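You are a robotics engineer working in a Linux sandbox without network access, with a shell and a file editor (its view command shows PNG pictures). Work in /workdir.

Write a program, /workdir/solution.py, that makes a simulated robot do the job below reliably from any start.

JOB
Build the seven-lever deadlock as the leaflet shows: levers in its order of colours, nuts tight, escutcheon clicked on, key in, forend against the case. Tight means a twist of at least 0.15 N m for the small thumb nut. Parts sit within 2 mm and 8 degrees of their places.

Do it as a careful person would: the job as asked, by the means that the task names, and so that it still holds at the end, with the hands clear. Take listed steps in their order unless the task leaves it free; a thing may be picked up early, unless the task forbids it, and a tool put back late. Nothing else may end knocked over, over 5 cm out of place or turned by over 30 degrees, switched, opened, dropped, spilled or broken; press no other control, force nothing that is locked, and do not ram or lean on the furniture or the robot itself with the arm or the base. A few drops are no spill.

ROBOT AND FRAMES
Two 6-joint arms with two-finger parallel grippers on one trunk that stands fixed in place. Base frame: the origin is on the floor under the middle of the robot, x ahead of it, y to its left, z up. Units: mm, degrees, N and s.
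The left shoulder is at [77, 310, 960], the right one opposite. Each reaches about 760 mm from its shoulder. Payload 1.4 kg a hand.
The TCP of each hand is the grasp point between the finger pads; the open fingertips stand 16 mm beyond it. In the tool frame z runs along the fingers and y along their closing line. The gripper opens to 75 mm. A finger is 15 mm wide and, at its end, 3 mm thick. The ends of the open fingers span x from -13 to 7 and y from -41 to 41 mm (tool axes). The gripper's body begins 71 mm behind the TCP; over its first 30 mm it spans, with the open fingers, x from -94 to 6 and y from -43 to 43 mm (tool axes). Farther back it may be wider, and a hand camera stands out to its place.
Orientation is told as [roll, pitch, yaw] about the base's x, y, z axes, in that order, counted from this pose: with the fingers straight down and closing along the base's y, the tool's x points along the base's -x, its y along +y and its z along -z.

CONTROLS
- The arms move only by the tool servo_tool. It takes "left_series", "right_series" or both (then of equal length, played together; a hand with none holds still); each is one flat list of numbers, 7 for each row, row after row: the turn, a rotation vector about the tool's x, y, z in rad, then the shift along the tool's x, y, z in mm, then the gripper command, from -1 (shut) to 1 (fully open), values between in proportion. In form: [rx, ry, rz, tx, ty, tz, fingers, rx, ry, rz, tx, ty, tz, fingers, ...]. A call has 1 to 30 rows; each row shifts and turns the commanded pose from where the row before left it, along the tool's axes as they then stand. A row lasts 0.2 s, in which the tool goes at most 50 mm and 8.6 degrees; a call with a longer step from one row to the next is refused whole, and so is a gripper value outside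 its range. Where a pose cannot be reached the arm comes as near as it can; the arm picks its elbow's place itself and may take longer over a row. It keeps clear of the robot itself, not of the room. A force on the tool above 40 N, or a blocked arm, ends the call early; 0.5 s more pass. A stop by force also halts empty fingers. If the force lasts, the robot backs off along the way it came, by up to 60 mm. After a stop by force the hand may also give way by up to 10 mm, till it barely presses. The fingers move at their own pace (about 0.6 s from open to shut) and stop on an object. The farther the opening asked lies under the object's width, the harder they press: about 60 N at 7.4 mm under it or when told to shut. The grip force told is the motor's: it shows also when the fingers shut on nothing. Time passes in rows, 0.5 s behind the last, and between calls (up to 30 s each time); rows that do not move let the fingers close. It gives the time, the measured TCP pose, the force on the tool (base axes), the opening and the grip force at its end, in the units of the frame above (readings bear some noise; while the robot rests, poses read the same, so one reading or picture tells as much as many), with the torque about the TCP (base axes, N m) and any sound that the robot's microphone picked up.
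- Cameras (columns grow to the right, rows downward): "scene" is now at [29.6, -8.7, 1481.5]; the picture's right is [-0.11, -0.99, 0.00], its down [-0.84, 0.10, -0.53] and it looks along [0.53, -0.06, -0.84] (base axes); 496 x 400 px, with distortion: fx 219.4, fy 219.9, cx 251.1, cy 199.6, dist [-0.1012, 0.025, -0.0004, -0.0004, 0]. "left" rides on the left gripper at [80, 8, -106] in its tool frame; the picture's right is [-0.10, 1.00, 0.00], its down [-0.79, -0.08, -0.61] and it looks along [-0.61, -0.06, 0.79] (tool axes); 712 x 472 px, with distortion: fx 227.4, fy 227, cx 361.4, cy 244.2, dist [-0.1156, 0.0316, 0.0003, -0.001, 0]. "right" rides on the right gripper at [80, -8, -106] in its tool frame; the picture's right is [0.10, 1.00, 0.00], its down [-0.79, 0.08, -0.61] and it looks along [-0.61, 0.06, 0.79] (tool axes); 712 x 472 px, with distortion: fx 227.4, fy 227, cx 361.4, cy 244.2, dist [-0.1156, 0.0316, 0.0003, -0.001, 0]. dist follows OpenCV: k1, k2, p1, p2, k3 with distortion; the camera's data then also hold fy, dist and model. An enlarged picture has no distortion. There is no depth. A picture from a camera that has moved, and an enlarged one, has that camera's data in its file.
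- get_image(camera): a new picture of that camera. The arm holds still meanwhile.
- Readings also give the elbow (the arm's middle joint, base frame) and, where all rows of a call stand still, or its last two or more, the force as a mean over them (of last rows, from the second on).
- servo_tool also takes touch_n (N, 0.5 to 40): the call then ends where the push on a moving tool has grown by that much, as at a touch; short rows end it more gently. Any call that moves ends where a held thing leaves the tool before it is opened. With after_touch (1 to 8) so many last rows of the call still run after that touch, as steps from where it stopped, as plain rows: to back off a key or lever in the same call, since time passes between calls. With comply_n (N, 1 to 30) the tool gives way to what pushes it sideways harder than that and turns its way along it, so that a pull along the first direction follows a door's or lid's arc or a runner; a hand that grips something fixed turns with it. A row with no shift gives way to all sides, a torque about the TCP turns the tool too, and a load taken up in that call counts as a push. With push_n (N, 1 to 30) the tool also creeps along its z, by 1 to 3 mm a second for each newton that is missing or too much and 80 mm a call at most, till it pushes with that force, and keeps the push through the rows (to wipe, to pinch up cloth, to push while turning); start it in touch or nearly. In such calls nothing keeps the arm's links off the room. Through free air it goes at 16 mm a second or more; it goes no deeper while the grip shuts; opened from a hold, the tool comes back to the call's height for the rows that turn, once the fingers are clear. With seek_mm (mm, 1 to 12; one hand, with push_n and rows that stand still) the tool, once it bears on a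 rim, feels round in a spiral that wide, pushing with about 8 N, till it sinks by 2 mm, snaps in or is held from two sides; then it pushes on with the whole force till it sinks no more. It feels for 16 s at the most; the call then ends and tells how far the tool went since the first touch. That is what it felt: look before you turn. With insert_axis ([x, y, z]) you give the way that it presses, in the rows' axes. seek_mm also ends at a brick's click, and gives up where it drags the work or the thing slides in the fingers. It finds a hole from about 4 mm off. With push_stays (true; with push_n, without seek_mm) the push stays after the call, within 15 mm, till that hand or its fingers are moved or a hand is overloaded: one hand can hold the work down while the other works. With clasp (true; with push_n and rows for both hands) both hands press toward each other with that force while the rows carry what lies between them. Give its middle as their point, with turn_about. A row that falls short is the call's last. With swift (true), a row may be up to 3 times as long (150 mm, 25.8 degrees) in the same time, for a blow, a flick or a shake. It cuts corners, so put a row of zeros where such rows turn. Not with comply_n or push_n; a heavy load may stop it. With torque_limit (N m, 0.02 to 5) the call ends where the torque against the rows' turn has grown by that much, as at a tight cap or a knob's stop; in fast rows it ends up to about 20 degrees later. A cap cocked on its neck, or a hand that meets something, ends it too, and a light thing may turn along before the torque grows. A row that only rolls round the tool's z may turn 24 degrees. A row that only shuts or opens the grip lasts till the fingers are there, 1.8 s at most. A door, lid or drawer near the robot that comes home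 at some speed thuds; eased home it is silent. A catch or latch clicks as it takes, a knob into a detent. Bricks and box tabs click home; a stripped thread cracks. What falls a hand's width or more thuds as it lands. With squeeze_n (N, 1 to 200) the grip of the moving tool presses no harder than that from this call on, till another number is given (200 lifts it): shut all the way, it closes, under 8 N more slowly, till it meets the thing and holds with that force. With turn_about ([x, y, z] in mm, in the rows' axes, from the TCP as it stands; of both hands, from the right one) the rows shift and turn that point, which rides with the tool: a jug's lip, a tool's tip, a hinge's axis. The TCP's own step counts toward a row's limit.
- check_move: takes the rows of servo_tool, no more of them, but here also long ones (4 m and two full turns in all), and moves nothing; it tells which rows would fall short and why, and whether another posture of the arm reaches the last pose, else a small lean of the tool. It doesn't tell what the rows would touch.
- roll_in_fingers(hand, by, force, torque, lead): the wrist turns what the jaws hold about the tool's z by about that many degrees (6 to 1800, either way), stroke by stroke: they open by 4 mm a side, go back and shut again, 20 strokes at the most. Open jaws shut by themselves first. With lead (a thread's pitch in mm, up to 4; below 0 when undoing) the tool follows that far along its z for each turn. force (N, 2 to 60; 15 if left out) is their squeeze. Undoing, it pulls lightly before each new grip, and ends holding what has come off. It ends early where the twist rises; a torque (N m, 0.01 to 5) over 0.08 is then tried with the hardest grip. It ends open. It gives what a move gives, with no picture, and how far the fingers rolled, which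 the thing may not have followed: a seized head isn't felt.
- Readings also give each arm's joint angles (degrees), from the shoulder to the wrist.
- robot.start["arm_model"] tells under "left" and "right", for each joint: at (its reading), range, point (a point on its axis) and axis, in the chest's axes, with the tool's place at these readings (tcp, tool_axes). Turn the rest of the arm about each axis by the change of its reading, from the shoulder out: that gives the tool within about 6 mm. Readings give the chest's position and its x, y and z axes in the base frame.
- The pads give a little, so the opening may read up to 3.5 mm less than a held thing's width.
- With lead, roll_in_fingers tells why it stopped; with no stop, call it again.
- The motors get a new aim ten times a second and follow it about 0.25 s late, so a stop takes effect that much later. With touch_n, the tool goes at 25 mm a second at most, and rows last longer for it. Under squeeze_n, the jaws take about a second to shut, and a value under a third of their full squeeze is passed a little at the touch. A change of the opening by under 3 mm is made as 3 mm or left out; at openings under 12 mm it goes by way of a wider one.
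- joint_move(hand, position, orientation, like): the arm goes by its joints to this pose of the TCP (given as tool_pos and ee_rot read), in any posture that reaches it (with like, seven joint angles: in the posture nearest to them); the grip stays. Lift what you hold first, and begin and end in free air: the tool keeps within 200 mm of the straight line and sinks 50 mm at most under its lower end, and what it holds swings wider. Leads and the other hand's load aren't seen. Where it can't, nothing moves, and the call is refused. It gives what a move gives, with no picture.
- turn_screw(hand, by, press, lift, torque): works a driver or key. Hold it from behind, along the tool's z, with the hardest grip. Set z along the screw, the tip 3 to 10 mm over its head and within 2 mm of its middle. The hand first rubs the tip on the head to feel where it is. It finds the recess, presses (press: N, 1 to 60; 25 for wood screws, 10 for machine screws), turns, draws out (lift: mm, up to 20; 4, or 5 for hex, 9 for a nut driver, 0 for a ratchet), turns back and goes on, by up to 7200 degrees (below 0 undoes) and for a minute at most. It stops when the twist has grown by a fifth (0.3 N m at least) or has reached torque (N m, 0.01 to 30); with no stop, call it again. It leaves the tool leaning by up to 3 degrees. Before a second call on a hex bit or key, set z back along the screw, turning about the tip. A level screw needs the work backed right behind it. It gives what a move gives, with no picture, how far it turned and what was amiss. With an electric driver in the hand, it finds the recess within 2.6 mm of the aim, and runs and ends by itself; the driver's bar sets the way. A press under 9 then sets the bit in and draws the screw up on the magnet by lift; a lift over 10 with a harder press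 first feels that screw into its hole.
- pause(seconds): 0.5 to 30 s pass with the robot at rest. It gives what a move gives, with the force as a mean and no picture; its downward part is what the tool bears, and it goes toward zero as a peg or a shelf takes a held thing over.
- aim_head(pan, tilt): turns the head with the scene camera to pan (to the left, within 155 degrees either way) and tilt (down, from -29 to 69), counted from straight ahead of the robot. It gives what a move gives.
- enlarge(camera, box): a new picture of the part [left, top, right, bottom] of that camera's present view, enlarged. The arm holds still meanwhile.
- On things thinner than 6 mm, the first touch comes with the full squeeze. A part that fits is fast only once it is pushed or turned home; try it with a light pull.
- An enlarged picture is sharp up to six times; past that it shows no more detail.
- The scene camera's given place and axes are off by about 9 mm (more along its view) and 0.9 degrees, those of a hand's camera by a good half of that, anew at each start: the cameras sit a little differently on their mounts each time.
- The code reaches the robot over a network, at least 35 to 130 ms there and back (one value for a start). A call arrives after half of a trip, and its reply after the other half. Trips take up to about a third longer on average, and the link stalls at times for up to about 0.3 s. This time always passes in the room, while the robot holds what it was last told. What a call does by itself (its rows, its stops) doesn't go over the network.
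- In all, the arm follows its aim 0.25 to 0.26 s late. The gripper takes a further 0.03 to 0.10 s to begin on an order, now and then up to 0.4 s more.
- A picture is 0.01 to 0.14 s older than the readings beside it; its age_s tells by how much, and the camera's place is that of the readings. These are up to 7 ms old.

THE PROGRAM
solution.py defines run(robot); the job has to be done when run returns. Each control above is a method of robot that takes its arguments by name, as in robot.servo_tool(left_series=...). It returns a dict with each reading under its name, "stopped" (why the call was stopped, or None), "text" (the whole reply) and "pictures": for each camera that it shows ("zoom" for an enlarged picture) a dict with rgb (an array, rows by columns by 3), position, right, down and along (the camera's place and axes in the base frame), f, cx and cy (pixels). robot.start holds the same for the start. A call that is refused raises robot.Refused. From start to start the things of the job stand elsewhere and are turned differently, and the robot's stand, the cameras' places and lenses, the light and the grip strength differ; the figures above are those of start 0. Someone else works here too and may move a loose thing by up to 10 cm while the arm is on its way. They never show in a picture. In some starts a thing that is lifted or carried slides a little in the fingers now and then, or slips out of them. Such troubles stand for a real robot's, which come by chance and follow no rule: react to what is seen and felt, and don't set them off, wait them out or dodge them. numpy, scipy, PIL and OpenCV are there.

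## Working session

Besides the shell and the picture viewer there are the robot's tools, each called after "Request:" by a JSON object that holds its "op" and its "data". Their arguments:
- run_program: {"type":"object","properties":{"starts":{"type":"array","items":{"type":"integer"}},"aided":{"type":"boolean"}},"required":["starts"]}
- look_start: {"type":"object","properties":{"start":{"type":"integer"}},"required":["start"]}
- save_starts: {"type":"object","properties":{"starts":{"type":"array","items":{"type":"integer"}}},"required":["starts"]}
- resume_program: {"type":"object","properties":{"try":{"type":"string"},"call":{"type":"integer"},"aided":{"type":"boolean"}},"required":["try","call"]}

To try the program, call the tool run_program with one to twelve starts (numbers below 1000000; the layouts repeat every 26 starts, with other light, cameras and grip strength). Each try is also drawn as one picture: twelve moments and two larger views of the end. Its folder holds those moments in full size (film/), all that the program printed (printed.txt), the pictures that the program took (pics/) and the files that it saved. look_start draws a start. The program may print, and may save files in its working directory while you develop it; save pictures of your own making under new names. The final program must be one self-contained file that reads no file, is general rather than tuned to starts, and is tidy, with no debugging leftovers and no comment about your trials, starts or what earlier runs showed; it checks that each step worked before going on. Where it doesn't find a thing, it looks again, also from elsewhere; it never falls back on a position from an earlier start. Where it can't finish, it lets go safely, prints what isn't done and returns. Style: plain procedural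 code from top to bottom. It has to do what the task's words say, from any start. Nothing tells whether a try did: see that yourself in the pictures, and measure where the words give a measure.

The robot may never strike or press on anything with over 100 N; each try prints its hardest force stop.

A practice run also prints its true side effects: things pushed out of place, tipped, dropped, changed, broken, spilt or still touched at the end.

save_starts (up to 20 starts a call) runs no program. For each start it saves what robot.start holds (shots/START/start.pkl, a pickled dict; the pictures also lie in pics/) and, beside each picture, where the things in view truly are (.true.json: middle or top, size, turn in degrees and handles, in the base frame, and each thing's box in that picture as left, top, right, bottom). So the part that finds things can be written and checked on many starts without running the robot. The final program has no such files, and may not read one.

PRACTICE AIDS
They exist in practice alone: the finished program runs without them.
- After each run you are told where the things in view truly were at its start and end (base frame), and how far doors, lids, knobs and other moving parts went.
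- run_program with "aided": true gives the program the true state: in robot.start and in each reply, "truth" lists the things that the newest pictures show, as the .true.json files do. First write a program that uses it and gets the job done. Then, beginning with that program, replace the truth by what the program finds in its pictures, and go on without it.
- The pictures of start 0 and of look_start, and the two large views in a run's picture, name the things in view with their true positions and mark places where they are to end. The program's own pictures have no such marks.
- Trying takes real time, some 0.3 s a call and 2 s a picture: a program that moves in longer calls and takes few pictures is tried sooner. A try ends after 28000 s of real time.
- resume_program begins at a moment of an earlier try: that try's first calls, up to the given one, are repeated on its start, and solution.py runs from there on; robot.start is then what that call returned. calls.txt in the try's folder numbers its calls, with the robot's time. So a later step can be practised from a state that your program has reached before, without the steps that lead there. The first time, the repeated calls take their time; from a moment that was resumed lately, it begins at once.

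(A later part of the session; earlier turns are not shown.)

Request:
{"op": "run_program", "data": {"starts": [151,152,153,154,155,156,157,158,159,160,161,162]}}

```text
start 151: the program ran to its end; ended at 1816 s after 728 calls; force stops 0; side effects: none; picture: runs/078_start151/film.png
truly, at the start (base frame, mm): deadlock slide middle [328.0, 54.0, 751.0], turned -26.0 degrees; key guide middle [521.0, -63.0, 751.0], turned 169.0 degrees; deadlock lever middle [310.0, 229.0, 759.0], turned 168.0 degrees; deadlock lever middle [533.0, 359.0, 759.0], turned 147.0 degrees; deadlock lever middle [338.0, 342.0, 759.0], turned 167.0 degrees; deadlock lever middle [476.0, 258.0, 759.0], turned 152.0 degrees; deadlock lever middle [296.0, 173.0, 759.0], turned 163.0 degrees; deadlock lever middle [324.0, 285.0, 759.0], turned 167.0 degrees; deadlock lever middle [505.0, 308.0, 759.0], turned 152.0 degrees; deadlock cover middle [441.0, -24.0, 760.0], turned -76.0 degrees; deadlock key middle [618.0, -130.0, 781.0], turned -97.0 degrees; deadlock forend middle [674.0, -233.0, 763.0], turned -72.0 degrees; small thumb nut middle [552.0, -168.0, 745.0], turned -114.0 degrees; small thumb nut middle [350.0, -168.0, 745.0], turned -82.0 degrees; keyhole escutcheon middle [478.0, -154.0, 746.0], turned 65.0 degrees; long lever rest middle [317.0, 257.0, 749.0], turned -104.0 degrees
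truly, at the end (base frame, mm): deadlock slide middle [495.0, 81.0, 776.0], turned -90.0 degrees; key guide middle [470.0, 99.0, 776.0], turned -90.0 degrees; deadlock lever middle [495.0, 104.0, 770.0], turned -90.0 degrees; deadlock lever middle [495.0, 104.0, 783.0], turned -91.0 degrees; deadlock lever middle [494.0, 104.0, 775.0], turned -91.0 degrees; deadlock lever middle [494.0, 104.0, 778.0], turned -91.0 degrees; deadlock lever middle [495.0, 104.0, 780.0], turned -90.0 degrees; deadlock lever middle [494.0, 104.0, 773.0], turned -91.0 degrees; deadlock lever middle [494.0, 104.0, 786.0], turned -92.0 degrees; deadlock cover middle [485.0, 95.0, 790.0], turned -90.0 degrees; deadlock key middle [473.0, 99.0, 800.0], turned -90.0 degrees; deadlock forend middle [484.0, 43.0, 775.0], turned -90.0 degrees; small thumb nut middle [468.0, 134.0, 798.0], turned -68.0 degrees; small thumb nut middle [469.0, 59.0, 798.0], turned -152.0 degrees; keyhole escutcheon middle [470.0, 99.0, 794.0], turned -90.0 degrees; latch plate middle [385.0, -561.0, 760.0], turned 3.0 degrees
The deadlock is built.

start 152: the program ran to its end; ended at 1623 s after 678 calls; force stops 0; side effects: none; picture: runs/078_start152/film.png
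truly, at the start (base frame, mm): deadlock slide middle [484.0, -106.0, 751.0], turned -137.0 degrees; key guide middle [284.0, -146.0, 751.0], turned -156.0 degrees; deadlock lever middle [235.0, 71.0, 759.0], turned -166.0 degrees; deadlock lever middle [415.0, 200.0, 759.0], turned 167.0 degrees; deadlock lever middle [211.0, 185.0, 759.0], turned -167.0 degrees; deadlock lever middle [395.0, 86.0, 759.0], turned 172.0 degrees; deadlock lever middle [247.0, 14.0, 759.0], turned -171.0 degrees; deadlock lever middle [223.0, 128.0, 759.0], turned -167.0 degrees; deadlock lever middle [405.0, 143.0, 759.0], turned 172.0 degrees; deadlock cover middle [253.0, -237.0, 760.0], turned -125.0 degrees; deadlock key middle [510.0, -285.0, 781.0], turned -80.0 degrees; deadlock forend middle [475.0, -414.0, 763.0], turned -95.0 degrees; small thumb nut middle [419.0, -264.0, 745.0], turned -110.0 degrees; small thumb nut middle [379.0, -452.0, 745.0], turned -155.0 degrees; keyhole escutcheon middle [439.0, -341.0, 746.0], turned 125.0 degrees; long lever rest middle [229.0, 100.0, 749.0], turned -78.0 degrees
truly, at the end (base frame, mm): deadlock slide middle [395.0, -68.0, 776.0], turned -90.0 degrees; key guide middle [370.0, -51.0, 776.0], turned -90.0 degrees; deadlock lever middle [395.0, -46.0, 770.0], turned -90.0 degrees; deadlock lever middle [395.0, -46.0, 783.0], turned -91.0 degrees; deadlock lever middle [395.0, -46.0, 775.0], turned -90.0 degrees; deadlock lever middle [395.0, -46.0, 786.0], turned -91.0 degrees; deadlock lever middle [396.0, -46.0, 780.0], turned -88.0 degrees; deadlock lever middle [395.0, -46.0, 773.0], turned -90.0 degrees; deadlock lever middle [395.0, -46.0, 778.0], turned -91.0 degrees; deadlock cover middle [385.0, -55.0, 790.0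], turned -90.0 degrees; deadlock key middle [374.0, -51.0, 800.0], turned -89.0 degrees; deadlock forend middle [385.0, -107.0, 774.0], turned -90.0 degrees; small thumb nut middle [369.0, -91.0, 798.0], turned 137.0 degrees; small thumb nut middle [368.0, -16.0, 798.0], turned 147.0 degrees; keyhole escutcheon middle [370.0, -51.0, 794.0], turned -90.0 degrees; forend stand middle [475.0, -415.0, 747.0], turned -95.0 degrees
The deadlock is built.

start 153: the program ran to its end; ended at 1568 s after 669 calls; force stops 0; side effects: none; picture: runs/078_start153/film.png
truly, at the start (base frame, mm): deadlock slide middle [403.0, -124.0, 751.0], turned -10.0 degrees; key guide middle [575.0, -306.0, 751.0], turned 136.0 degrees; deadlock lever middle [416.0, 118.0, 759.0], turned -178.0 degrees; deadlock lever middle [541.0, 208.0, 759.0], turned 159.0 degrees; deadlock lever middle [417.0, 234.0, 759.0], turned -179.0 degrees; deadlock lever middle [505.0, 98.0, 759.0], turned 164.0 degrees; deadlock lever middle [416.0, 60.0, 759.0], turned 177.0 degrees; deadlock lever middle [416.0, 176.0, 759.0], turned -179.0 degrees; deadlock lever middle [523.0, 153.0, 759.0], turned 164.0 degrees; deadlock cover middle [541.0, -216.0, 760.0], turned -106.0 degrees; deadlock key middle [634.0, -238.0, 781.0], turned -79.0 degrees; deadlock forend middle [651.0, -409.0, 763.0], turned -91.0 degrees; small thumb nut middle [348.0, -289.0, 745.0], turned 162.0 degrees; small thumb nut middle [376.0, -333.0, 745.0], turned -12.0 degrees; keyhole escutcheon middle [444.0, -233.0, 746.0], turned -6.0 degrees; latch plate middle [385.0, -711.0, 760.0], turned 3.0 degrees
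truly, at the end (base frame, mm): deadlock slide middle [495.0, -69.0, 776.0], turned -90.0 degrees; key guide middle [470.0, -51.0, 776.0], turned -90.0 degrees; deadlock lever middle [496.0, -46.0, 770.0], turned -88.0 degrees; deadlock lever middle [495.0, -46.0, 783.0], turned -90.0 degrees; deadlock lever middle [496.0, -46.0, 775.0], turned -88.0 degrees; deadlock lever middle [496.0, -46.0, 778.0], turned -88.0 degrees; deadlock lever middle [495.0, -46.0, 780.0], turned -89.0 degrees; deadlock lever middle [496.0, -46.0, 773.0], turned -88.0 degrees; deadlock lever middle [495.0, -46.0, 786.0], turned -91.0 degrees; deadlock cover middle [485.0, -55.0, 790.0], turned -90.0 degrees; deadlock key middle [473.0, -51.0, 800.0], turned -90.0 degrees; deadlock forend middle [484.0, -107.0, 774.0], turned -90.0 degrees; small thumb nut middle [469.0, -91.0, 798.0], turned 66.0 degrees; small thumb nut middle [468.0, -16.0, 798.0], turned -92.0 degrees; keyhole escutcheon middle [470.0, -51.0, 794.0], turned -90.0 degrees; latch plate middle [385.0, -711.0, 760.0], turned 3.0 degrees
The deadlock is built.

start 154: the program ran to its end; ended at 1724 s after 697 calls; force stops 0; side effects: none; picture: runs/078_start154/film.png
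truly, at the start (base frame, mm): deadlock slide middle [271.0, -121.0, 751.0], turned -123.0 degrees; key guide middle [297.0, -19.0, 751.0], turned -31.0 degrees; deadlock lever middle [321.0, 209.0, 759.0], turned -177.0 degrees; deadlock lever middle [448.0, 375.0, 759.0], turned 163.0 degrees; deadlock lever middle [318.0, 325.0, 759.0], turned -178.0 degrees; deadlock lever middle [420.0, 262.0, 759.0], turned 168.0 degrees; deadlock lever middle [322.0, 151.0, 759.0], turned 178.0 degrees; deadlock lever middle [319.0, 267.0, 759.0], turned -178.0 degrees; deadlock lever middle [434.0, 318.0, 759.0], turned 168.0 degrees; deadlock cover middle [503.0, -125.0, 760.0], turned -85.0 degrees; deadlock key middle [610.0, -133.0, 781.0], turned -82.0 degrees; deadlock forend middle [590.0, -254.0, 763.0], turned -117.0 degrees; small thumb nut middle [436.0, -149.0, 745.0], turned 24.0 degrees; small thumb nut middle [331.0, -306.0, 745.0], turned 64.0 degrees; keyhole escutcheon middle [453.0, -248.0, 746.0], turned -153.0 degrees; long lever rest middle [320.0, 238.0, 749.0], turned -89.0 degrees
truly, at the end (base frame, mm): deadlock slide middle [445.0, 31.0, 776.0], turned -90.0 degrees; key guide middle [420.0, 49.0, 776.0], turned -90.0 degrees; deadlock lever middle [445.0, 54.0, 770.0], turned -90.0 degrees; deadlock lever middle [445.0, 54.0, 783.0], turned -90.0 degrees; deadlock lever middle [445.0, 54.0, 775.0], turned -90.0 degrees; deadlock lever middle [445.0, 54.0, 778.0], turned -90.0 degrees; deadlock lever middle [445.0, 54.0, 780.0], turned -90.0 degrees; deadlock lever middle [444.0, 54.0, 773.0], turned -91.0 degrees; deadlock lever middle [445.0, 54.0, 786.0], turned -90.0 degrees; deadlock cover middle [435.0, 45.0, 790.0], turned -90.0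 degrees; deadlock key middle [423.0, 49.0, 800.0], turned -90.0 degrees; deadlock forend middle [435.0, -7.0, 774.0], turned -90.0 degrees; small thumb nut middle [418.0, 84.0, 798.0], turned 50.0 degrees; small thumb nut middle [419.0, 9.0, 798.0], turned -7.0 degrees; keyhole escutcheon middle [420.0, 49.0, 794.0], turned -90.0 degrees; latch plate middle [335.0, -611.0, 760.0], turned 3.0 degrees
The deadlock is built.

start 155: the program ran to its end; ended at 1735 s after 709 calls; force stops 0; side effects: none; picture: runs/078_start155/film.png
truly, at the start (base frame, mm): deadlock slide middle [269.0, -129.0, 751.0], turned 145.0 degrees; key guide middle [206.0, -359.0, 751.0], turned 95.0 degrees; deadlock lever middle [257.0, 305.0, 759.0], turned -178.0 degrees; deadlock lever middle [479.0, 345.0, 759.0], turned 159.0 degrees; deadlock lever middle [256.0, 421.0, 759.0], turned -179.0 degrees; deadlock lever middle [443.0, 235.0, 759.0], turned 164.0 degrees; deadlock lever middle [257.0, 247.0, 759.0], turned 177.0 degrees; deadlock lever middle [257.0, 363.0, 759.0], turned -179.0 degrees; deadlock lever middle [461.0, 290.0, 759.0], turned 164.0 degrees; deadlock cover middle [398.0, -74.0, 760.0], turned -113.0 degrees; deadlock key middle [473.0, -209.0, 781.0], turned -114.0 degrees; deadlock forend middle [465.0, -314.0, 763.0], turned -71.0 degrees; small thumb nut middle [359.0, -203.0, 745.0], turned 63.0 degrees; small thumb nut middle [417.0, -394.0, 745.0], turned -62.0 degrees; keyhole escutcheon middle [270.0, -226.0, 746.0], turned 71.0 degrees; cover rest middle [398.0, -74.0, 749.0], turned -113.0 degrees
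truly, at the end (base frame, mm): deadlock slide middle [395.0, 31.0, 776.0], turned -90.0 degrees; key guide middle [370.0, 49.0, 776.0], turned -90.0 degrees; deadlock lever middle [395.0, 54.0, 770.0], turned -90.0 degrees; deadlock lever middle [395.0, 54.0, 783.0], turned -90.0 degrees; deadlock lever middle [395.0, 54.0, 775.0], turned -90.0 degrees; deadlock lever middle [395.0, 54.0, 778.0], turned -90.0 degrees; deadlock lever middle [395.0, 54.0, 780.0], turned -90.0 degrees; deadlock lever middle [395.0, 54.0, 773.0], turned -90.0 degrees; deadlock lever middle [395.0, 54.0, 786.0], turned -90.0 degrees; deadlock cover middle [385.0, 45.0, 790.0], turned -90.0 degrees; deadlock key middle [374.0, 49.0, 800.0], turned -90.0 degrees; deadlock forend middle [384.0, -7.0, 774.0], turned -90.0 degrees; small thumb nut middle [369.0, 9.0, 798.0], turned -46.0 degrees; small thumb nut middle [368.0, 84.0, 798.0], turned -114.0 degrees; keyhole escutcheon middle [370.0, 49.0, 794.0], turned -91.0 degrees; long lever rest middle [257.0, 334.0, 749.0], turned -90.0 degrees
The deadlock is built.

start 156: the program ran to its end; ended at 1798 s after 783 calls; force stops 0; side effects: none; picture: runs/078_start156/film.png
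truly, at the start (base frame, mm): deadlock slide middle [428.0, -296.0, 751.0], turned 108.0 degrees; key guide middle [450.0, -3.0, 751.0], turned -79.0 degrees; deadlock lever middle [428.0, 257.0, 759.0], turned -160.0 degrees; deadlock lever middle [596.0, 258.0, 759.0], turned 164.0 degrees; deadlock lever middle [391.0, 367.0, 759.0], turned -161.0 degrees; deadlock lever middle [571.0, 145.0, 759.0], turned 169.0 degrees; deadlock lever middle [446.0, 202.0, 759.0], turned -165.0 degrees; deadlock lever middle [409.0, 312.0, 759.0], turned -161.0 degrees; deadlock lever middle [583.0, 202.0, 759.0], turned 169.0 degrees; deadlock cover middle [416.0, -130.0, 760.0], turned -98.0 degrees; deadlock forend middle [721.0, -309.0, 763.0], turned -73.0 degrees; small thumb nut middle [556.0, -249.0, 745.0], turned 98.0 degrees; small thumb nut middle [597.0, -337.0, 745.0], turned 122.0 degrees; keyhole escutcheon middle [504.0, -191.0, 746.0], turned 160.0 degrees; long lever rest middle [418.0, 284.0, 749.0], turned -72.0 degrees; cover rest middle [416.0, -130.0, 749.0], turned -98.0 degrees
truly, at the end (base frame, mm): deadlock slide middle [545.0, -19.0, 776.0], turned -90.0 degrees; key guide middle [520.0, -1.0, 776.0], turned -89.0 degrees; deadlock lever middle [544.0, 4.0, 770.0], turned -92.0 degrees; deadlock lever middle [545.0, 4.0, 783.0], turned -90.0 degrees; deadlock lever middle [546.0, 4.0, 775.0], turned -89.0 degrees; deadlock lever middle [545.0, 4.0, 786.0], turned -90.0 degrees; deadlock lever middle [545.0, 4.0, 780.0], turned -90.0 degrees; deadlock lever middle [544.0, 4.0, 773.0], turned -91.0 degrees; deadlock lever middle [545.0, 4.0, 778.0], turned -90.0 degrees; deadlock cover middle [535.0, -5.0, 790.0], turned -90.0 degrees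; deadlock key middle [524.0, -1.0, 800.0], turned -90.0 degrees; deadlock forend middle [535.0, -57.0, 774.0], turned -90.0 degrees; small thumb nut middle [519.0, -41.0, 798.0], turned 103.0 degrees; small thumb nut middle [518.0, 34.0, 798.0], turned 146.0 degrees; keyhole escutcheon middle [520.0, -1.0, 794.0], turned -90.0 degrees; long lever rest middle [418.0, 284.0, 749.0], turned -72.0 degrees
The deadlock is built.

start 157: the program ran to its end; ended at 1797 s after 764 calls; force stops 0; side effects: none; picture: runs/078_start157/film.png
truly, at the start (base frame, mm): deadlock slide middle [279.0, -35.0, 751.0], turned -115.0 degrees; key guide middle [322.0, -162.0, 751.0], turned -164.0 degrees; deadlock lever middle [257.0, 197.0, 759.0], turned 171.0 degrees; deadlock lever middle [400.0, 341.0, 759.0], turned 164.0 degrees; deadlock lever middle [280.0, 311.0, 759.0], turned 170.0 degrees; deadlock lever middle [373.0, 229.0, 759.0], turned 169.0 degrees; deadlock lever middle [246.0, 140.0, 759.0], turned 166.0 degrees; deadlock lever middle [269.0, 254.0, 759.0], turned 170.0 degrees; deadlock lever middle [386.0, 285.0, 759.0], turned 169.0 degrees; deadlock cover middle [379.0, -76.0, 760.0], turned -109.0 degrees; deadlock key middle [554.0, -136.0, 781.0], turned -64.0 degrees; deadlock forend middle [498.0, -259.0, 763.0], turned -82.0 degrees; small thumb nut middle [328.0, -246.0, 745.0], turned 129.0 degrees; small thumb nut middle [482.0, -407.0, 745.0], turned -75.0 degrees; keyhole escutcheon middle [378.0, -249.0, 746.0], turned -114.0 degrees; long lever rest middle [263.0, 225.0, 749.0], turned -101.0 degrees
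truly, at the end (base frame, mm): deadlock slide middle [395.0, 31.0, 776.0], turned -90.0 degrees; key guide middle [370.0, 49.0, 776.0], turned -90.0 degrees; deadlock lever middle [395.0, 54.0, 770.0], turned -88.0 degrees; deadlock lever middle [395.0, 54.0, 783.0], turned -90.0 degrees; deadlock lever middle [395.0, 54.0, 775.0], turned -89.0 degrees; deadlock lever middle [395.0, 54.0, 786.0], turned -91.0 degrees; deadlock lever middle [395.0, 54.0, 780.0], turned -90.0 degrees; deadlock lever middle [395.0, 54.0, 773.0], turned -88.0 degrees; deadlock lever middle [395.0, 54.0, 778.0], turned -90.0 degrees; deadlock cover middle [385.0, 45.0, 790.0], turned -90.0 degrees; deadlock key middle [374.0, 49.0, 800.0], turned -90.0 degrees; deadlock forend middle [385.0, -7.0, 775.0], turned -90.0 degrees; small thumb nut middle [369.0, 9.0, 798.0], turned 55.0 degrees; small thumb nut middle [368.0, 84.0, 798.0], turned -133.0 degrees; keyhole escutcheon middle [370.0, 49.0, 794.0], turned -91.0 degrees; latch plate middle [285.0, -611.0, 760.0], turned 3.0 degrees
The deadlock is built.

start 158: the program ran to its end; ended at 1772 s after 719 calls; force stops 0; side effects: none; picture: runs/078_start158/film.png
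truly, at the start (base frame, mm): deadlock slide middle [236.0, 73.0, 751.0], turned 13.0 degrees; key guide middle [347.0, -235.0, 751.0], turned 137.0 degrees; deadlock lever middle [267.0, 305.0, 759.0], turned -153.0 degrees; deadlock lever middle [421.0, 308.0, 759.0], turned 174.0 degrees; deadlock lever middle [217.0, 410.0, 759.0], turned -153.0 degrees; deadlock lever middle [415.0, 192.0, 759.0], turned 179.0 degrees; deadlock lever middle [292.0, 253.0, 759.0], turned -158.0 degrees; deadlock lever middle [242.0, 357.0, 759.0], turned -154.0 degrees; deadlock lever middle [418.0, 250.0, 759.0], turned 179.0 degrees; deadlock cover middle [373.0, -76.0, 760.0], turned -117.0 degrees; deadlock key middle [521.0, -131.0, 781.0], turned -72.0 degrees; deadlock forend middle [527.0, -318.0, 763.0], turned -80.0 degrees; small thumb nut middle [197.0, -199.0, 745.0], turned 19.0 degrees; small thumb nut middle [438.0, -309.0, 745.0], turned 43.0 degrees; keyhole escutcheon middle [281.0, -250.0, 746.0], turned 85.0 degrees; short lever rest middle [418.0, 250.0, 749.0], turned -93.0 degrees
truly, at the end (base frame, mm): deadlock slide middle [395.0, 31.0, 776.0], turned -90.0 degrees; key guide middle [370.0, 49.0, 776.0], turned -90.0 degrees; deadlock lever middle [395.0, 54.0, 770.0], turned -91.0 degrees; deadlock lever middle [395.0, 54.0, 783.0], turned -90.0 degrees; deadlock lever middle [396.0, 54.0, 775.0], turned -87.0 degrees; deadlock lever middle [395.0, 54.0, 786.0], turned -90.0 degrees; deadlock lever middle [395.0, 54.0, 780.0], turned -90.0 degrees; deadlock lever middle [396.0, 54.0, 773.0], turned -87.0 degrees; deadlock lever middle [395.0, 54.0, 778.0], turned -90.0 degrees; deadlock cover middle [385.0, 45.0, 790.0], turned -90.0 degrees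; deadlock key middle [374.0, 49.0, 800.0], turned -90.0 degrees; deadlock forend middle [385.0, -7.0, 774.0], turned -90.0 degrees; small thumb nut middle [369.0, 9.0, 798.0], turned -74.0 degrees; small thumb nut middle [368.0, 84.0, 798.0], turned -13.0 degrees; keyhole escutcheon middle [370.0, 49.0, 794.0], turned -91.0 degrees; long lever rest middle [254.0, 332.0, 749.0], turned -64.0 degrees
The deadlock is built.

start 159: the program ran to its end; ended at 1868 s after 757 calls; force stops 0; side effects: none; picture: runs/078_start159/film.png
truly, at the start (base frame, mm): deadlock slide middle [252.0, -254.0, 751.0], turned -143.0 degrees; key guide middle [512.0, -21.0, 751.0], turned 20.0 degrees; deadlock lever middle [219.0, 117.0, 759.0], turned 163.0 degrees; deadlock lever middle [459.0, 173.0, 759.0], turned -164.0 degrees; deadlock lever middle [257.0, 226.0, 759.0], turned 162.0 degrees; deadlock lever middle [496.0, 63.0, 759.0], turned -159.0 degrees; deadlock lever middle [200.0, 62.0, 759.0], turned 158.0 degrees; deadlock lever middle [238.0, 171.0, 759.0], turned 162.0 degrees; deadlock lever middle [478.0, 118.0, 759.0], turned -159.0 degrees; deadlock cover middle [270.0, -60.0, 760.0], turned -102.0 degrees; deadlock key middle [517.0, -208.0, 781.0], turned -73.0 degrees; deadlock forend middle [511.0, -364.0, 763.0], turned -69.0 degrees; small thumb nut middle [393.0, -309.0, 745.0], turned 62.0 degrees; small thumb nut middle [256.0, -362.0, 745.0], turned 96.0 degrees; keyhole escutcheon middle [380.0, -225.0, 746.0], turned 31.0 degrees; long lever rest middle [229.0, 144.0, 749.0], turned -109.0 degrees
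truly, at the end (base frame, mm): deadlock slide middle [395.0, -18.0, 776.0], turned -90.0 degrees; key guide middle [370.0, -1.0, 776.0], turned -90.0 degrees; deadlock lever middle [395.0, 4.0, 770.0], turned -90.0 degrees; deadlock lever middle [395.0, 4.0, 783.0], turned -90.0 degrees; deadlock lever middle [395.0, 4.0, 775.0], turned -90.0 degrees; deadlock lever middle [395.0, 4.0, 778.0], turned -90.0 degrees; deadlock lever middle [395.0, 4.0, 780.0], turned -90.0 degrees; deadlock lever middle [395.0, 4.0, 773.0], turned -90.0 degrees; deadlock lever middle [395.0, 4.0, 786.0], turned -90.0 degrees; deadlock cover middle [385.0, -5.0, 790.0], turned -90.0 degrees; deadlock key middle [374.0, 0.0, 800.0], turned -90.0 degrees; deadlock forend middle [384.0, -57.0, 774.0], turned -90.0 degrees; small thumb nut middle [368.0, 34.0, 798.0], turned 5.0 degrees; small thumb nut middle [369.0, -41.0, 798.0], turned -18.0 degrees; keyhole escutcheon middle [370.0, -1.0, 794.0], turned -91.0 degrees; latch plate middle [285.0, -661.0, 760.0], turned 3.0 degrees
The deadlock is built.

start 160: the program ran to its end; ended at 1601 s after 661 calls; force stops 0; side effects: none; picture: runs/078_start160/film.png
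truly, at the start (base frame, mm): deadlock slide middle [294.0, 26.0, 751.0], turned 102.0 degrees; key guide middle [453.0, -313.0, 751.0], turned 174.0 degrees; deadlock lever middle [365.0, 241.0, 759.0], turned 179.0 degrees; deadlock lever middle [513.0, 305.0, 759.0], turned -177.0 degrees; deadlock lever middle [371.0, 357.0, 759.0], turned 178.0 degrees; deadlock lever middle [526.0, 190.0, 759.0], turned -172.0 degrees; deadlock lever middle [362.0, 183.0, 759.0], turned 174.0 degrees; deadlock lever middle [368.0, 299.0, 759.0], turned 178.0 degrees; deadlock lever middle [520.0, 247.0, 759.0], turned -172.0 degrees; deadlock cover middle [344.0, -174.0, 760.0], turned -121.0 degrees; deadlock key middle [538.0, -81.0, 781.0], turned -104.0 degrees; deadlock forend middle [547.0, -292.0, 763.0], turned -98.0 degrees; small thumb nut middle [262.0, -148.0, 745.0], turned -124.0 degrees; small thumb nut middle [476.0, -383.0, 745.0], turned -64.0 degrees; keyhole escutcheon middle [373.0, -308.0, 746.0], turned -67.0 degrees; long lever rest middle [367.0, 270.0, 749.0], turned -93.0 degrees
truly, at the end (base frame, mm): deadlock slide middle [445.0, -19.0, 776.0], turned -90.0 degrees; key guide middle [420.0, -1.0, 776.0], turned -90.0 degrees; deadlock lever middle [444.0, 4.0, 770.0], turned -91.0 degrees; deadlock lever middle [445.0, 4.0, 783.0], turned -90.0 degrees; deadlock lever middle [445.0, 4.0, 775.0], turned -90.0 degrees; deadlock lever middle [445.0, 4.0, 786.0], turned -91.0 degrees; deadlock lever middle [445.0, 4.0, 780.0], turned -90.0 degrees; deadlock lever middle [445.0, 4.0, 773.0], turned -90.0 degrees; deadlock lever middle [445.0, 4.0, 778.0], turned -90.0 degrees; deadlock cover middle [435.0, -5.0, 790.0], turned -90.0 degrees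; deadlock key middle [422.0, -1.0, 800.0], turned -90.0 degrees; deadlock forend middle [434.0, -57.0, 775.0], turned -90.0 degrees; small thumb nut middle [419.0, -41.0, 798.0], turned 122.0 degrees; small thumb nut middle [418.0, 34.0, 798.0], turned 40.0 degrees; keyhole escutcheon middle [420.0, -1.0, 794.0], turned -90.0 degrees; long lever rest middle [367.0, 270.0, 749.0], turned -93.0 degrees
The deadlock is built.

start 161: the program ran to its end; ended at 1697 s after 683 calls; force stops 0; side effects: none; picture: runs/078_start161/film.png
truly, at the start (base frame, mm): deadlock slide middle [385.0, -352.0, 751.0], turned 12.0 degrees; key guide middle [311.0, 86.0, 751.0], turned 134.0 degrees; deadlock lever middle [318.0, 354.0, 759.0], turned 166.0 degrees; deadlock lever middle [500.0, 363.0, 759.0], turned 175.0 degrees; deadlock lever middle [350.0, 466.0, 759.0], turned 165.0 degrees; deadlock lever middle [496.0, 247.0, 759.0], turned 180.0 degrees; deadlock lever middle [301.0, 299.0, 759.0], turned 161.0 degrees; deadlock lever middle [334.0, 410.0, 759.0], turned 165.0 degrees; deadlock lever middle [498.0, 305.0, 759.0], turned 180.0 degrees; deadlock cover middle [343.0, -68.0, 760.0], turned -67.0 degrees; deadlock key middle [529.0, -42.0, 781.0], turned -58.0 degrees; deadlock forend middle [668.0, -199.0, 763.0], turned -80.0 degrees; small thumb nut middle [228.0, -173.0, 745.0], turned 20.0 degrees; small thumb nut middle [522.0, -254.0, 745.0], turned -120.0 degrees; keyhole escutcheon middle [401.0, -196.0, 746.0], turned -95.0 degrees; cover rest middle [343.0, -68.0, 749.0], turned -67.0 degrees
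truly, at the end (base frame, mm): deadlock slide middle [445.0, 81.0, 776.0], turned -90.0 degrees; key guide middle [420.0, 99.0, 776.0], turned -90.0 degrees; deadlock lever middle [444.0, 104.0, 770.0], turned -92.0 degrees; deadlock lever middle [445.0, 104.0, 783.0], turned -90.0 degrees; deadlock lever middle [445.0, 104.0, 775.0], turned -90.0 degrees; deadlock lever middle [445.0, 104.0, 786.0], turned -90.0 degrees; deadlock lever middle [445.0, 104.0, 780.0], turned -90.0 degrees; deadlock lever middle [445.0, 104.0, 773.0], turned -90.0 degrees; deadlock lever middle [445.0, 104.0, 778.0], turned -90.0 degrees; deadlock cover middle [435.0, 95.0, 790.0], turned -91.0 degrees; deadlock key middle [423.0, 99.0, 800.0], turned -90.0 degrees; deadlock forend middle [435.0, 43.0, 774.0], turned -90.0 degrees; small thumb nut middle [419.0, 59.0, 798.0], turned -74.0 degrees; small thumb nut middle [418.0, 134.0, 798.0], turned -99.0 degrees; keyhole escutcheon middle [420.0, 99.0, 794.0], turned -90.0 degrees; long lever rest middle [326.0, 382.0, 749.0], turned -106.0 degrees
The deadlock is built.

start 162: the program ran to its end; ended at 1846 s after 786 calls; force stops 0; side effects: none; picture: runs/078_start162/film.png
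truly, at the start (base frame, mm): deadlock slide middle [378.0, -59.0, 751.0], turned 177.0 degrees; key guide middle [411.0, -152.0, 751.0], turned 67.0 degrees; deadlock lever middle [444.0, 153.0, 759.0], turned 178.0 degrees; deadlock lever middle [567.0, 252.0, 759.0], turned 179.0 degrees; deadlock lever middle [453.0, 269.0, 759.0], turned 177.0 degrees; deadlock lever middle [571.0, 136.0, 759.0], turned -176.0 degrees; deadlock lever middle [439.0, 96.0, 759.0], turned 173.0 degrees; deadlock lever middle [448.0, 211.0, 759.0], turned 177.0 degrees; deadlock lever middle [569.0, 194.0, 759.0], turned -176.0 degrees; deadlock cover middle [594.0, -179.0, 760.0], turned -104.0 degrees; deadlock key middle [664.0, -290.0, 781.0], turned -76.0 degrees; deadlock forend middle [639.0, -383.0, 763.0], turned -80.0 degrees; small thumb nut middle [436.0, -203.0, 745.0], turned 151.0 degrees; small thumb nut middle [491.0, -416.0, 745.0], turned -94.0 degrees; keyhole escutcheon middle [487.0, -193.0, 746.0], turned -112.0 degrees; latch plate middle [435.0, -711.0, 760.0], turned 3.0 degrees
truly, at the end (base frame, mm): deadlock slide middle [545.0, -69.0, 776.0], turned -90.0 degrees; key guide middle [520.0, -51.0, 776.0], turned -90.0 degrees; deadlock lever middle [545.0, -46.0, 770.0], turned -90.0 degrees; deadlock lever middle [545.0, -46.0, 783.0], turned -90.0 degrees; deadlock lever middle [545.0, -46.0, 775.0], turned -89.0 degrees; deadlock lever middle [545.0, -46.0, 786.0], turned -91.0 degrees; deadlock lever middle [545.0, -46.0, 780.0], turned -90.0 degrees; deadlock lever middle [545.0, -46.0, 773.0], turned -90.0 degrees; deadlock lever middle [545.0, -46.0, 778.0], turned -90.0 degrees; deadlock cover middle [536.0, -56.0, 790.0], turned -90.0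 degrees; deadlock key middle [524.0, -52.0, 800.0], turned -90.0 degrees; deadlock forend middle [535.0, -107.0, 775.0], turned -90.0 degrees; small thumb nut middle [519.0, -91.0, 798.0], turned -111.0 degrees; small thumb nut middle [518.0, -16.0, 798.0], turned -124.0 degrees; keyhole escutcheon middle [521.0, -52.0, 794.0], turned -90.0 degrees; latch plate middle [435.0, -711.0, 760.0], turned 3.0 degrees
The deadlock is built.
```

```bash
cd /workdir; cmp solution.py dev/final_078.py && echo same; ls runs | tail -14; ls runs/078_start160; cat dev/ev.py; for d in runs/078_start*; do echo $d $(grep -c "left the tool" $d/calls.txt) $(grep -ci "thud" $d/calls.txt) $(grep -ci "click" $d/calls.txt); done; head -5 runs/078_start160/calls.txt
```

```text
same
077_start149
077_start150
078_start151
078_start152
078_start153
078_start154
078_start155
078_start156
078_start157
078_start158
078_start159
078_start160
078_start161
078_start162
calls.txt
film
film.png
pics
printed.txt
solution.py
import sys,glob,re
# ev.py RUN...: notable events only
for run in sys.argv[1:]:
  for r in sorted(glob.glob(f'/workdir/runs/{int(run):03d}_start*')):
    out=[]; kind=None; p=0; nips=[]
    for l in open(r+'/log.txt'):
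        w=l.split()
        if len(w)<5 or not w[0].isdigit():
            if 'Error' in l: out.append(l.strip()[:80])
            continue
        k=w[3]
        if k=='plan': kind=w[4][:3]
        elif k=='peck': p+=1
        elif k=='nip': nips.append(w[5].replace('0.','.')+('!' if float(w[6])<17 else ''))
        elif k=='CHECKPOINT' and w[4]!='lost':
            if p>5: out.append(f'{kind}:p{p}')
            if len(nips)>2: out.append('nip:'+','.join(nips))
            p=0; nips=[]
        elif k=='SLIPPED': out.append(f'SLIP:{kind}@{w[0]}')
        elif k=='found': out.append(f'found:{w[5][:3]}@{w[0]}')
        elif k in('nudge','poke'): out.append(f'{k}@{w[0]}')
        elif k=='push' and kind not in('esc','for'): out.append(f'push:{kind}')
        elif k=='!' and 'left the tool' not in l and 'click' not in l and 'snap' not in l: out.append(f'!{w[0]}:'+' '.join(w[5:])[:60])
    print(r[-11:].split('/')[-1],*out)
runs/078_start151 0 0 0
runs/078_start152 0 0 0
runs/078_start153 0 0 0
runs/078_start154 0 0 0
runs/078_start155 0 0 0
runs/078_start156 0 0 0
runs/078_start157 0 0 0
runs/078_start158 0 0 0
runs/078_start159 0 0 0
runs/078_start160 0 0 0
runs/078_start161 0 0 0
runs/078_start162 0 0 0
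1 0.8 s joint_move
2 1.6 s joint_move
3 2.8 s servo_tool
4 5.9 s servo_tool
5 7.1 s aim_head
```

View /workdir/runs/078_start160/film.png

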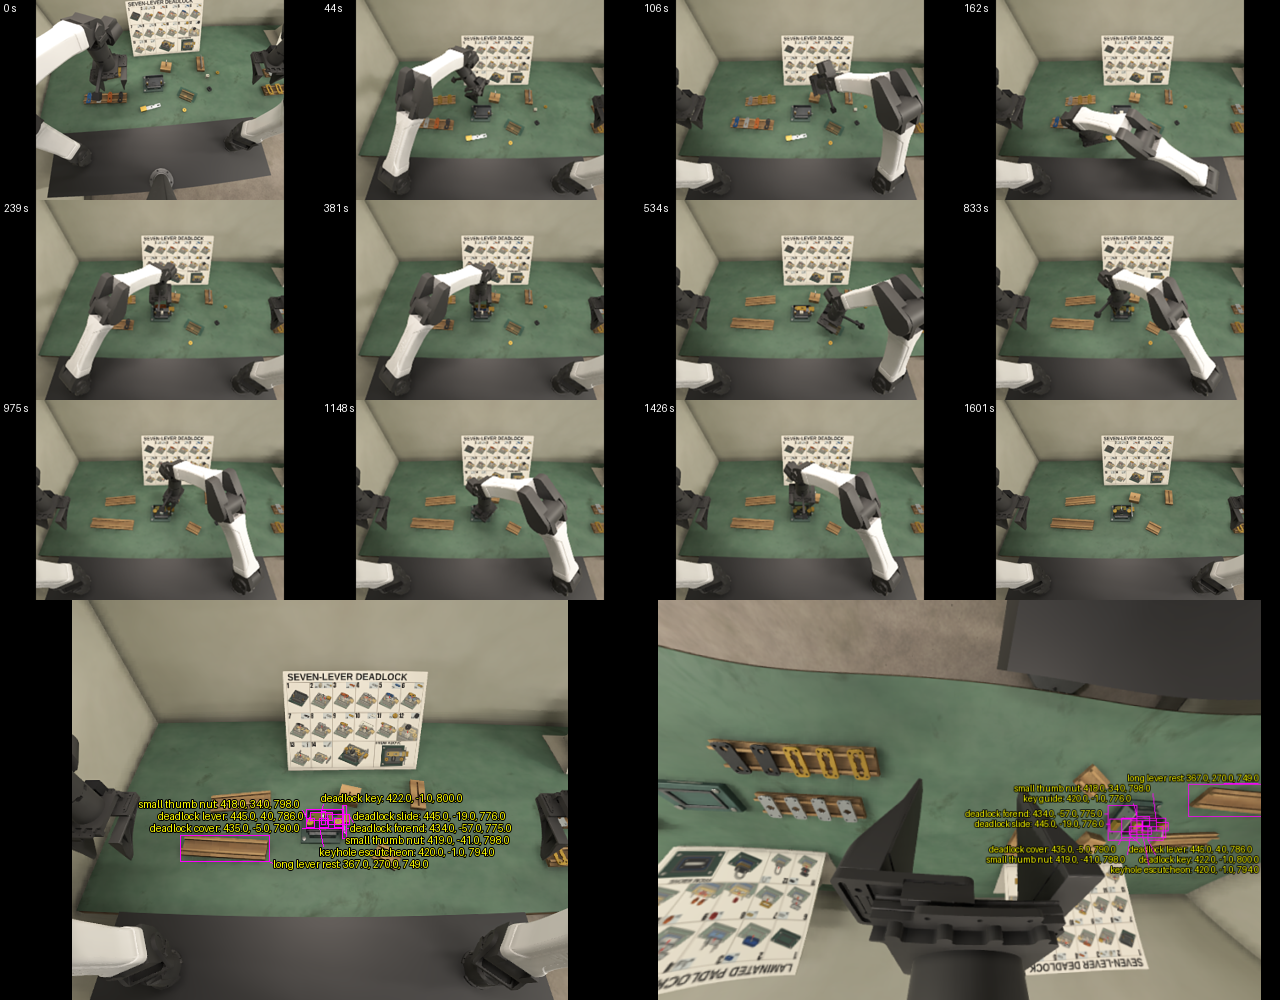

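```bash
cd /workdir; cat runs/078_start*/calls.txt | sed -E 's/^[0-9]+ [0-9.]+ s //' | sort | uniq -c | sort -rn | head -20; for d in runs/077_start*; do echo -n "${d: -3} "; grep "seated key" $d/log.txt | tail -1 | cut -c1-160; done; grep -n "POCKET\|BACK_OFF\|^SHORT\|^ON_EDGE" dev/parts.py dev/plan.py dev/grasp.py | head -20
```

```text
   6204 servo_tool
   2363 enlarge
     43 joint_move
     12 get_image
     12 aim_head
139 670 1654s v161 seated key 0.54 0.54 [0.1 -0.1 0.2|-0.2 -0.1 -0.2]
140 665 1535s v171 seated key 0.47 0.42 [0.2 0.3 -0.1|2.5 -0.2 0.2]
141 743 1917s v188 seated key 0.62 0.62 [0.8 -0.4 0.3|-0.3 -0.4 -0.4]
142 620 1532s v151 seated key 0.50 0.50 [0.6 0.0 0.3|0.0 -0.0 -0.0]
143 626 1536s v163 seated key 0.58 0.58 [-0.4 -0.2 0.3|-0.3 0.2 -0.5]
144 600 1442s v151 seated key 0.58 0.58 [0.1 -0.7 -0.3|-0.5 -0.2 -0.5]
145 766 1874s v234 seated key 0.51 0.51 [0.2 0.2 0.3|0.0 -0.3 0.6]
146 730 1849s v174 seated key 0.58 0.58 [0.6 -0.1 0.1|-0.2 -0.3 -0.8]
147 686 1673s v193 seated key 0.54 0.54 [0.4 0.2 0.4|0.0 -0.1 0.4]
148 704 1762s v156 seated key 0.47 0.47 [0.1 0.0 0.0|0.0 -0.1 1.2]
149 679 1629s v177 seated key 0.57 0.57 [0.4 -0.0 0.1|-0.1 -0.4 0.6]
150 596 1494s v147 seated key 0.57 0.57 [0.7 -0.0 0.3|-0.2 -0.2 -0.0]
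dev/parts.py:8:PIVOT, POCKET, STUDS = (-32.0, 10.0), (-4.0, -15.0), ((-39.0, -17.0), (36.0, -16.0))
dev/parts.py:22:    x, y = POCKET
dev/parts.py:50:    x, y = POCKET
dev/grasp.py:35:SHORT = {"forend": 7.0}    # how far short of its seat a part is let go, to be pushed home
dev/grasp.py:40:BACK_OFF = 18.0
dev/grasp.py:162:    cost = reach_cost(side, (T, shifted(T @ flat(z=-BACK_OFF), (0, 0, 30))))
dev/grasp.py:164:        return cost + trunk_cost(side, T @ flat(z=-BACK_OFF), opening)
dev/grasp.py:325:    let_go(side, maps, back_off=BACK_OFF)
```

```bash
cd /workdir/dev; cat parts.py | sed -n 1,153p
```

```text
from shape import *

# ---------------------------------------------------------------- the kit
# Each part's frame lies under its middle, with the axes that it has in the lock.
# The lock's frame lies on the table under the case: x runs toward the bolt, y toward the levers.
TABLE = 740.0
FLOOR, RIM, LEVER, TAIL, COVER = 25.0, 48.0, 2.62, 3.5, 4.0
PIVOT, POCKET, STUDS = (-32.0, 10.0), (-4.0, -15.0), ((-39.0, -17.0), (36.0, -16.0))
PIVOT_TOP, STUD_TOP = 51.4, 63.1
KEYHOLE = keyhole(3.4, 6.55, 3.3, -7.2)
SHEET = rect(-210, 210, 0, 297)
PANEL_X, PANEL_Y, PANEL_W, PANEL_H = -200.7, 8.6, 66.9, 86.0
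BELLIES = ((1.2, 6.5), (2.1, 7.5), (2.9, 9.0), (3.6, 10.3), (4.3, 11.0))


def upright(shape):
    """Stands a shape that was drawn lying down on edge: its x, y and z become y, z and x."""
    return placed(shape, pose(R=[[0, 0, 1], [1, 0, 0], [0, 1, 0]]))


def case_shape():
    x, y = POCKET
    wall = [(-50, -29), (-47.24, -29), (-47.24, 26.24), (47.24, 26.24), (47.24, 23.57), (50, 23.57), (50, 29), (-50, 29)]
    return join(cushion(-65.9, 43.4, -51.27, 51.27, -0.5, 7.6, 2.15),
                *[solid(circle(-56.24, side * 41.12, 12, 6, -7.5), 7, 11.36) for side in (-1, 1)],
                block(-41.87, 31.84, -38.6, -29.35, 7, 28.9), block(-41.87, 31.84, 29.35, 38.6, 7, 28.9),
                block(-46, 37.5, -28.1, 28.1, 7, 21.8), block(-50, 50, -29, 29, 21.8, FLOOR),
                solid(wall, FLOOR, 47.6), block(-47.24, 47.24, -29, -26.24, FLOOR, 33.5), block(47.24, 50, -29, -3.4, FLOOR, 47.6),
                solid(rect(x - 10, x + 10, y - 11.1, y + 11.1), FLOOR, FLOOR + 3, [rect(x - 8.55, x + 8.55, y - 9.5, y + 9.5)]),
                pin(*PIVOT, 6, FLOOR, PIVOT_TOP, 4.16, 1.92), upright(pin(-16.8, 35.5, 4, 50, 59, 2.4, 1.6)),
                *[solid(circle(*stud, 9.07), FLOOR, RIM) for stud in STUDS], *[pin(*stud, 5, RIM, STUD_TOP, 3, 1.2) for stud in STUDS])


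def lever_shape(cut):
    depth, half = BELLIES[cut]
    belly = [(5 + half * t, -12 + depth * (1 - t * t)) for t in np.linspace(-1, 1, 7)]
    edge = [(-31, 5.8), (-31, -5.8), (-25, -9), (-14, -12), *belly, (30, -12), (31, -10.5), (31, 9), (27, 12), (-14, 12), (-25, 9)]
    low, high = 0.95 * (cut - 2) - 2, 0.95 * (cut - 2) + 2
    gate = [(3.8, -4), (9.6, -4), (9.6, low), (14, low), (14, -4), (19.8, -4), (19.8, 4), (14, 4), (14, high), (9.6, high), (9.6, 4), (3.8, 4)]
    return solid(edge, 0, LEVER, [circle(-23, 0, 6.5), gate])


def slide_shape():
    tail = [(-53.5, -10), (-22.6, -10), (-22.6, -6), (-12.3, -6), (-12.3, -10), (22.75, -10), (22.75, 10), (-53.5, 10)]
    stump = [(z, rect(-5.5 - r, -5.5 + r, -r, r)) for z, r in ((TAIL, 2.43), (20.8, 2.43), (22.4, 1.45))]
    return join(solid(tail, 0, TAIL, [rect(-49, -35.45, -3.5, 3.5)]), loft(stump), block(22.75, 53.5, -12.85, 12.85, 0, 13.3))


def cover_shape():
    x, y = POCKET
    holes = [circle(*PIVOT, 6.6), rect(x - 7.4, x + 7.4, y - 9.85, y + 9.85), *[circle(*stud, 5.8) for stud in STUDS]]
    return solid(rect(-50, 50, -29, 29, 2), 0, COVER, holes)


def key_shape():
    bow = circle(0, 0, 2, 32) * (12.8, 10.9) + (0, 58.8)
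    return join(solid(circle(0, 0, 5.5), 0, 48), block(-1.2, 1.2, -9.4, -2.5, 0.8, 17), solid(circle(0, 0, 7.9), 36.7, 39.2),
                upright(solid(bow, -1.85, 1.85, [circle(0, 62.6, 7.6)])))


def forend_shape():
    holes = [rect(-3.5, 23.5, 6, 21.5), circle(-17, 17, 6.2), circle(-37, 17, 4.8), circle(37, 17, 4.8)]
    return upright(solid(rect(-44, 44, 0, 34, 3), -2, 2, holes))


def leaflet_shape():
    """The leaflet's sheet, in its own plane, with the lines between its panels."""
    xs, ys = PANEL_X + PANEL_W * np.arange(7), PANEL_Y + PANEL_H * np.arange(4)
    lines = [[(xs[0], y), (xs[-1], y)] for y in ys] + [[(x, ys[int(k in (3, 5))]), (x, ys[-1])] for k, x in enumerate(xs)]
    lines += list(zip(SHEET, np.roll(SHEET, -1, 0)))
    strips = [np.c_[rect(-210, 210, y, y + 9), np.full(4, -0.5)] for y in range(0, 297, 9)]
    return {"quads": np.array(strips), "ends": np.pad(np.array(lines), ((0, 0), (0, 0), (0, 1))),
            "sides": np.tile([(0, 0, 1.0), (0, 0, -1.0)], (len(lines), 1, 1))}


def finger_shape():
    levels = ((-48, -66, 6.5, 1.5, 23), (-32, -46, 6.5, 1.0, 16.2), (-10.6, -27.8, 6.5, 0.2, 7.2), (7, -12.9, 6.5, 0, 3.85),
              (15.16, -5.6, 6.16, 0, 2.5), (16, -3.05, 5, 0.64, 2.3))
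    return loft([(z, rect(back, front, inner, outer)) for z, back, front, inner, outer in levels], foot=False)


def fingers(opening):
    """Both fingers in the tool's frame."""
    one = placed(SHAPES["finger"], flat(y=opening / 2))
    other = placed(one, np.diag([1.0, -1, 1, 1]))
    return {**join(one, {**other, "quads": other["quads"][:, ::-1]}), "crease": -2}


def socket(outline, height, hole):
    """A stand with a hole that a part stands in; only its outer edges are sought in pictures."""
    hollow = join(solid(outline, -6, 0), solid(outline, 0, height, [hole]))
    return {**solid(outline, -6, height), "quads": hollow["quads"]}


def resting(kind, turn):
    """A part's pose, turned so, on a level top with its middle over the origin."""
    points = apply(pose(R=rot(turn)), SHAPES[kind]["quads"]).reshape(-1, 3)
    return pose(-np.r_[points[:, :2].min(0) / 2 + points[:, :2].max(0) / 2, points[:, 2].min()], rot(turn))


CUTS = [lever_shape(cut) for cut in range(len(BELLIES))]
SHAPES = {
    "case": case_shape(),
    "leaflet": leaflet_shape(),
    "guide": solid(rect(-8.11, 8.11, -9.12, 9.12, 2), 0, 22.5, [keyhole(3.52, 6.56, 3.3, -7)]),
    "slide": slide_shape(),
    "lever": CUTS[2],
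    "cover": cover_shape(),
    "nut": join(loft([(2.75, circle(0, 0, 20.3, 48)), (11, circle(0, 0, 19.95, 48))], [circle(0, 0, 5.4)]), solid(circle(0, 0, 12), 0, 2.75)),
    "escutcheon": join(solid(rect(-10.8, 10.8, -13.3, 13.3, 6.7), 4, 12, [KEYHOLE]), solid(rect(-7, 7, -9.3, 9.3, 1.5), 0, 4, [KEYHOLE])),
    "key": key_shape(),
    "forend": forend_shape(),
    "finger": finger_shape(),
}
# The turns in which a part may come to lie when it falls, and all its rests: upright, and turned so.
SIDES = [(90, 0, 0), (-90, 0, 0), (0, 90, 0), (0, -90, 0)]
TUMBLES = {
    "guide": SIDES,
    "slide": [*SIDES[:2], (142, 0, 0), (-142, 0, 0), (179.5, 0, -13.8)],
    "lever": [(180, 0, 0), *SIDES[:2]],
    "cover": [(180, 0, 0)],
    "nut": [SIDES[0], (180, 0, 0)],
    "escutcheon": [*SIDES, (180, 0, 0)],
    "key": [*SIDES[2:], (87, 0, 0)],
    "forend": SIDES[2:],
}
RESTS = {kind: [np.eye(4)] + [resting(kind, turn) for turn in turns] for kind, turns in TUMBLES.items()}
# What some of the parts rest on at first, in the part's frame, and how high it holds them.
STANDS = {
    "lever": (18.0, plain(join(block(-29, 29, -31, 31, -18, -8), block(-20, -14, -31, 31, -8, 0), block(14, 20, -31, 31, -8, 0)))),
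    "cover": (18.0, join(block(-35, 35, -27, 27, -18, -8), block(-35, 35, -17.9, -12.1, -8, 0), block(-35, 35, 12.1, 17.9, -8, 0))),
    "key": (6.0, socket(rect(-30, 30, -31.5, 24.5), 21.7, keyhole(0, 7, 3.6, -10.5))),
    "forend": (6.0, socket(rect(-22, 22, -52, 52), 7.8, rect(-5, 5, -48, 48))),
}
# Flat outlines by which each kind is searched for on the whole top.
MARKS = {
    "case": SHAPES["case"],
    "guide": solid(rect(-8, 8, -9, 9, 2), 21.5, 22, [keyhole(3.5, 6.5, 3.3, -7)]),
    "slide": solid(rect(-53.5, 22.75, -10, 10), 3, TAIL, [rect(-49, -35.5, -3.5, 3.5)]),
    "lever": SHAPES["lever"],
    "cover": STANDS["cover"][1],
    "nut": solid(circle(0, 0, 20), 10.5, 11, [circle(0, 0, 5.4)]),
    "escutcheon": solid(rect(-10.8, 10.8, -13.3, 13.3, 6.7), 11.5, 12, [KEYHOLE]),
    "key": block(-30, 30, -31.5, 24.5, 21.2, 21.7),
    "forend": block(-22, 22, -52, 52, 7.3, 7.8),
}
# The guide stands loose in its pocket: the fingers keep out of this room round it.
GUIDE_ROOM = block(-10, 10, -11, 11, 0, 23.3)
# The wall at the bench's left end, with a margin for the arm, in the lock's frame.
WALL = block(-900, -620, -600, 600, 0, 700)
# The trunk that carries the arms, and the head's mast.
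TRUNK_X, TRUNK_LOW, TRUNK_Z = 166.0, 800.0, 893.0
ROBOT = plain(join(block(-100, TRUNK_X, -410, 410, TRUNK_LOW, TRUNK_Z), block(-100, 70, -50, 50, TRUNK_Z, 1300)))
```

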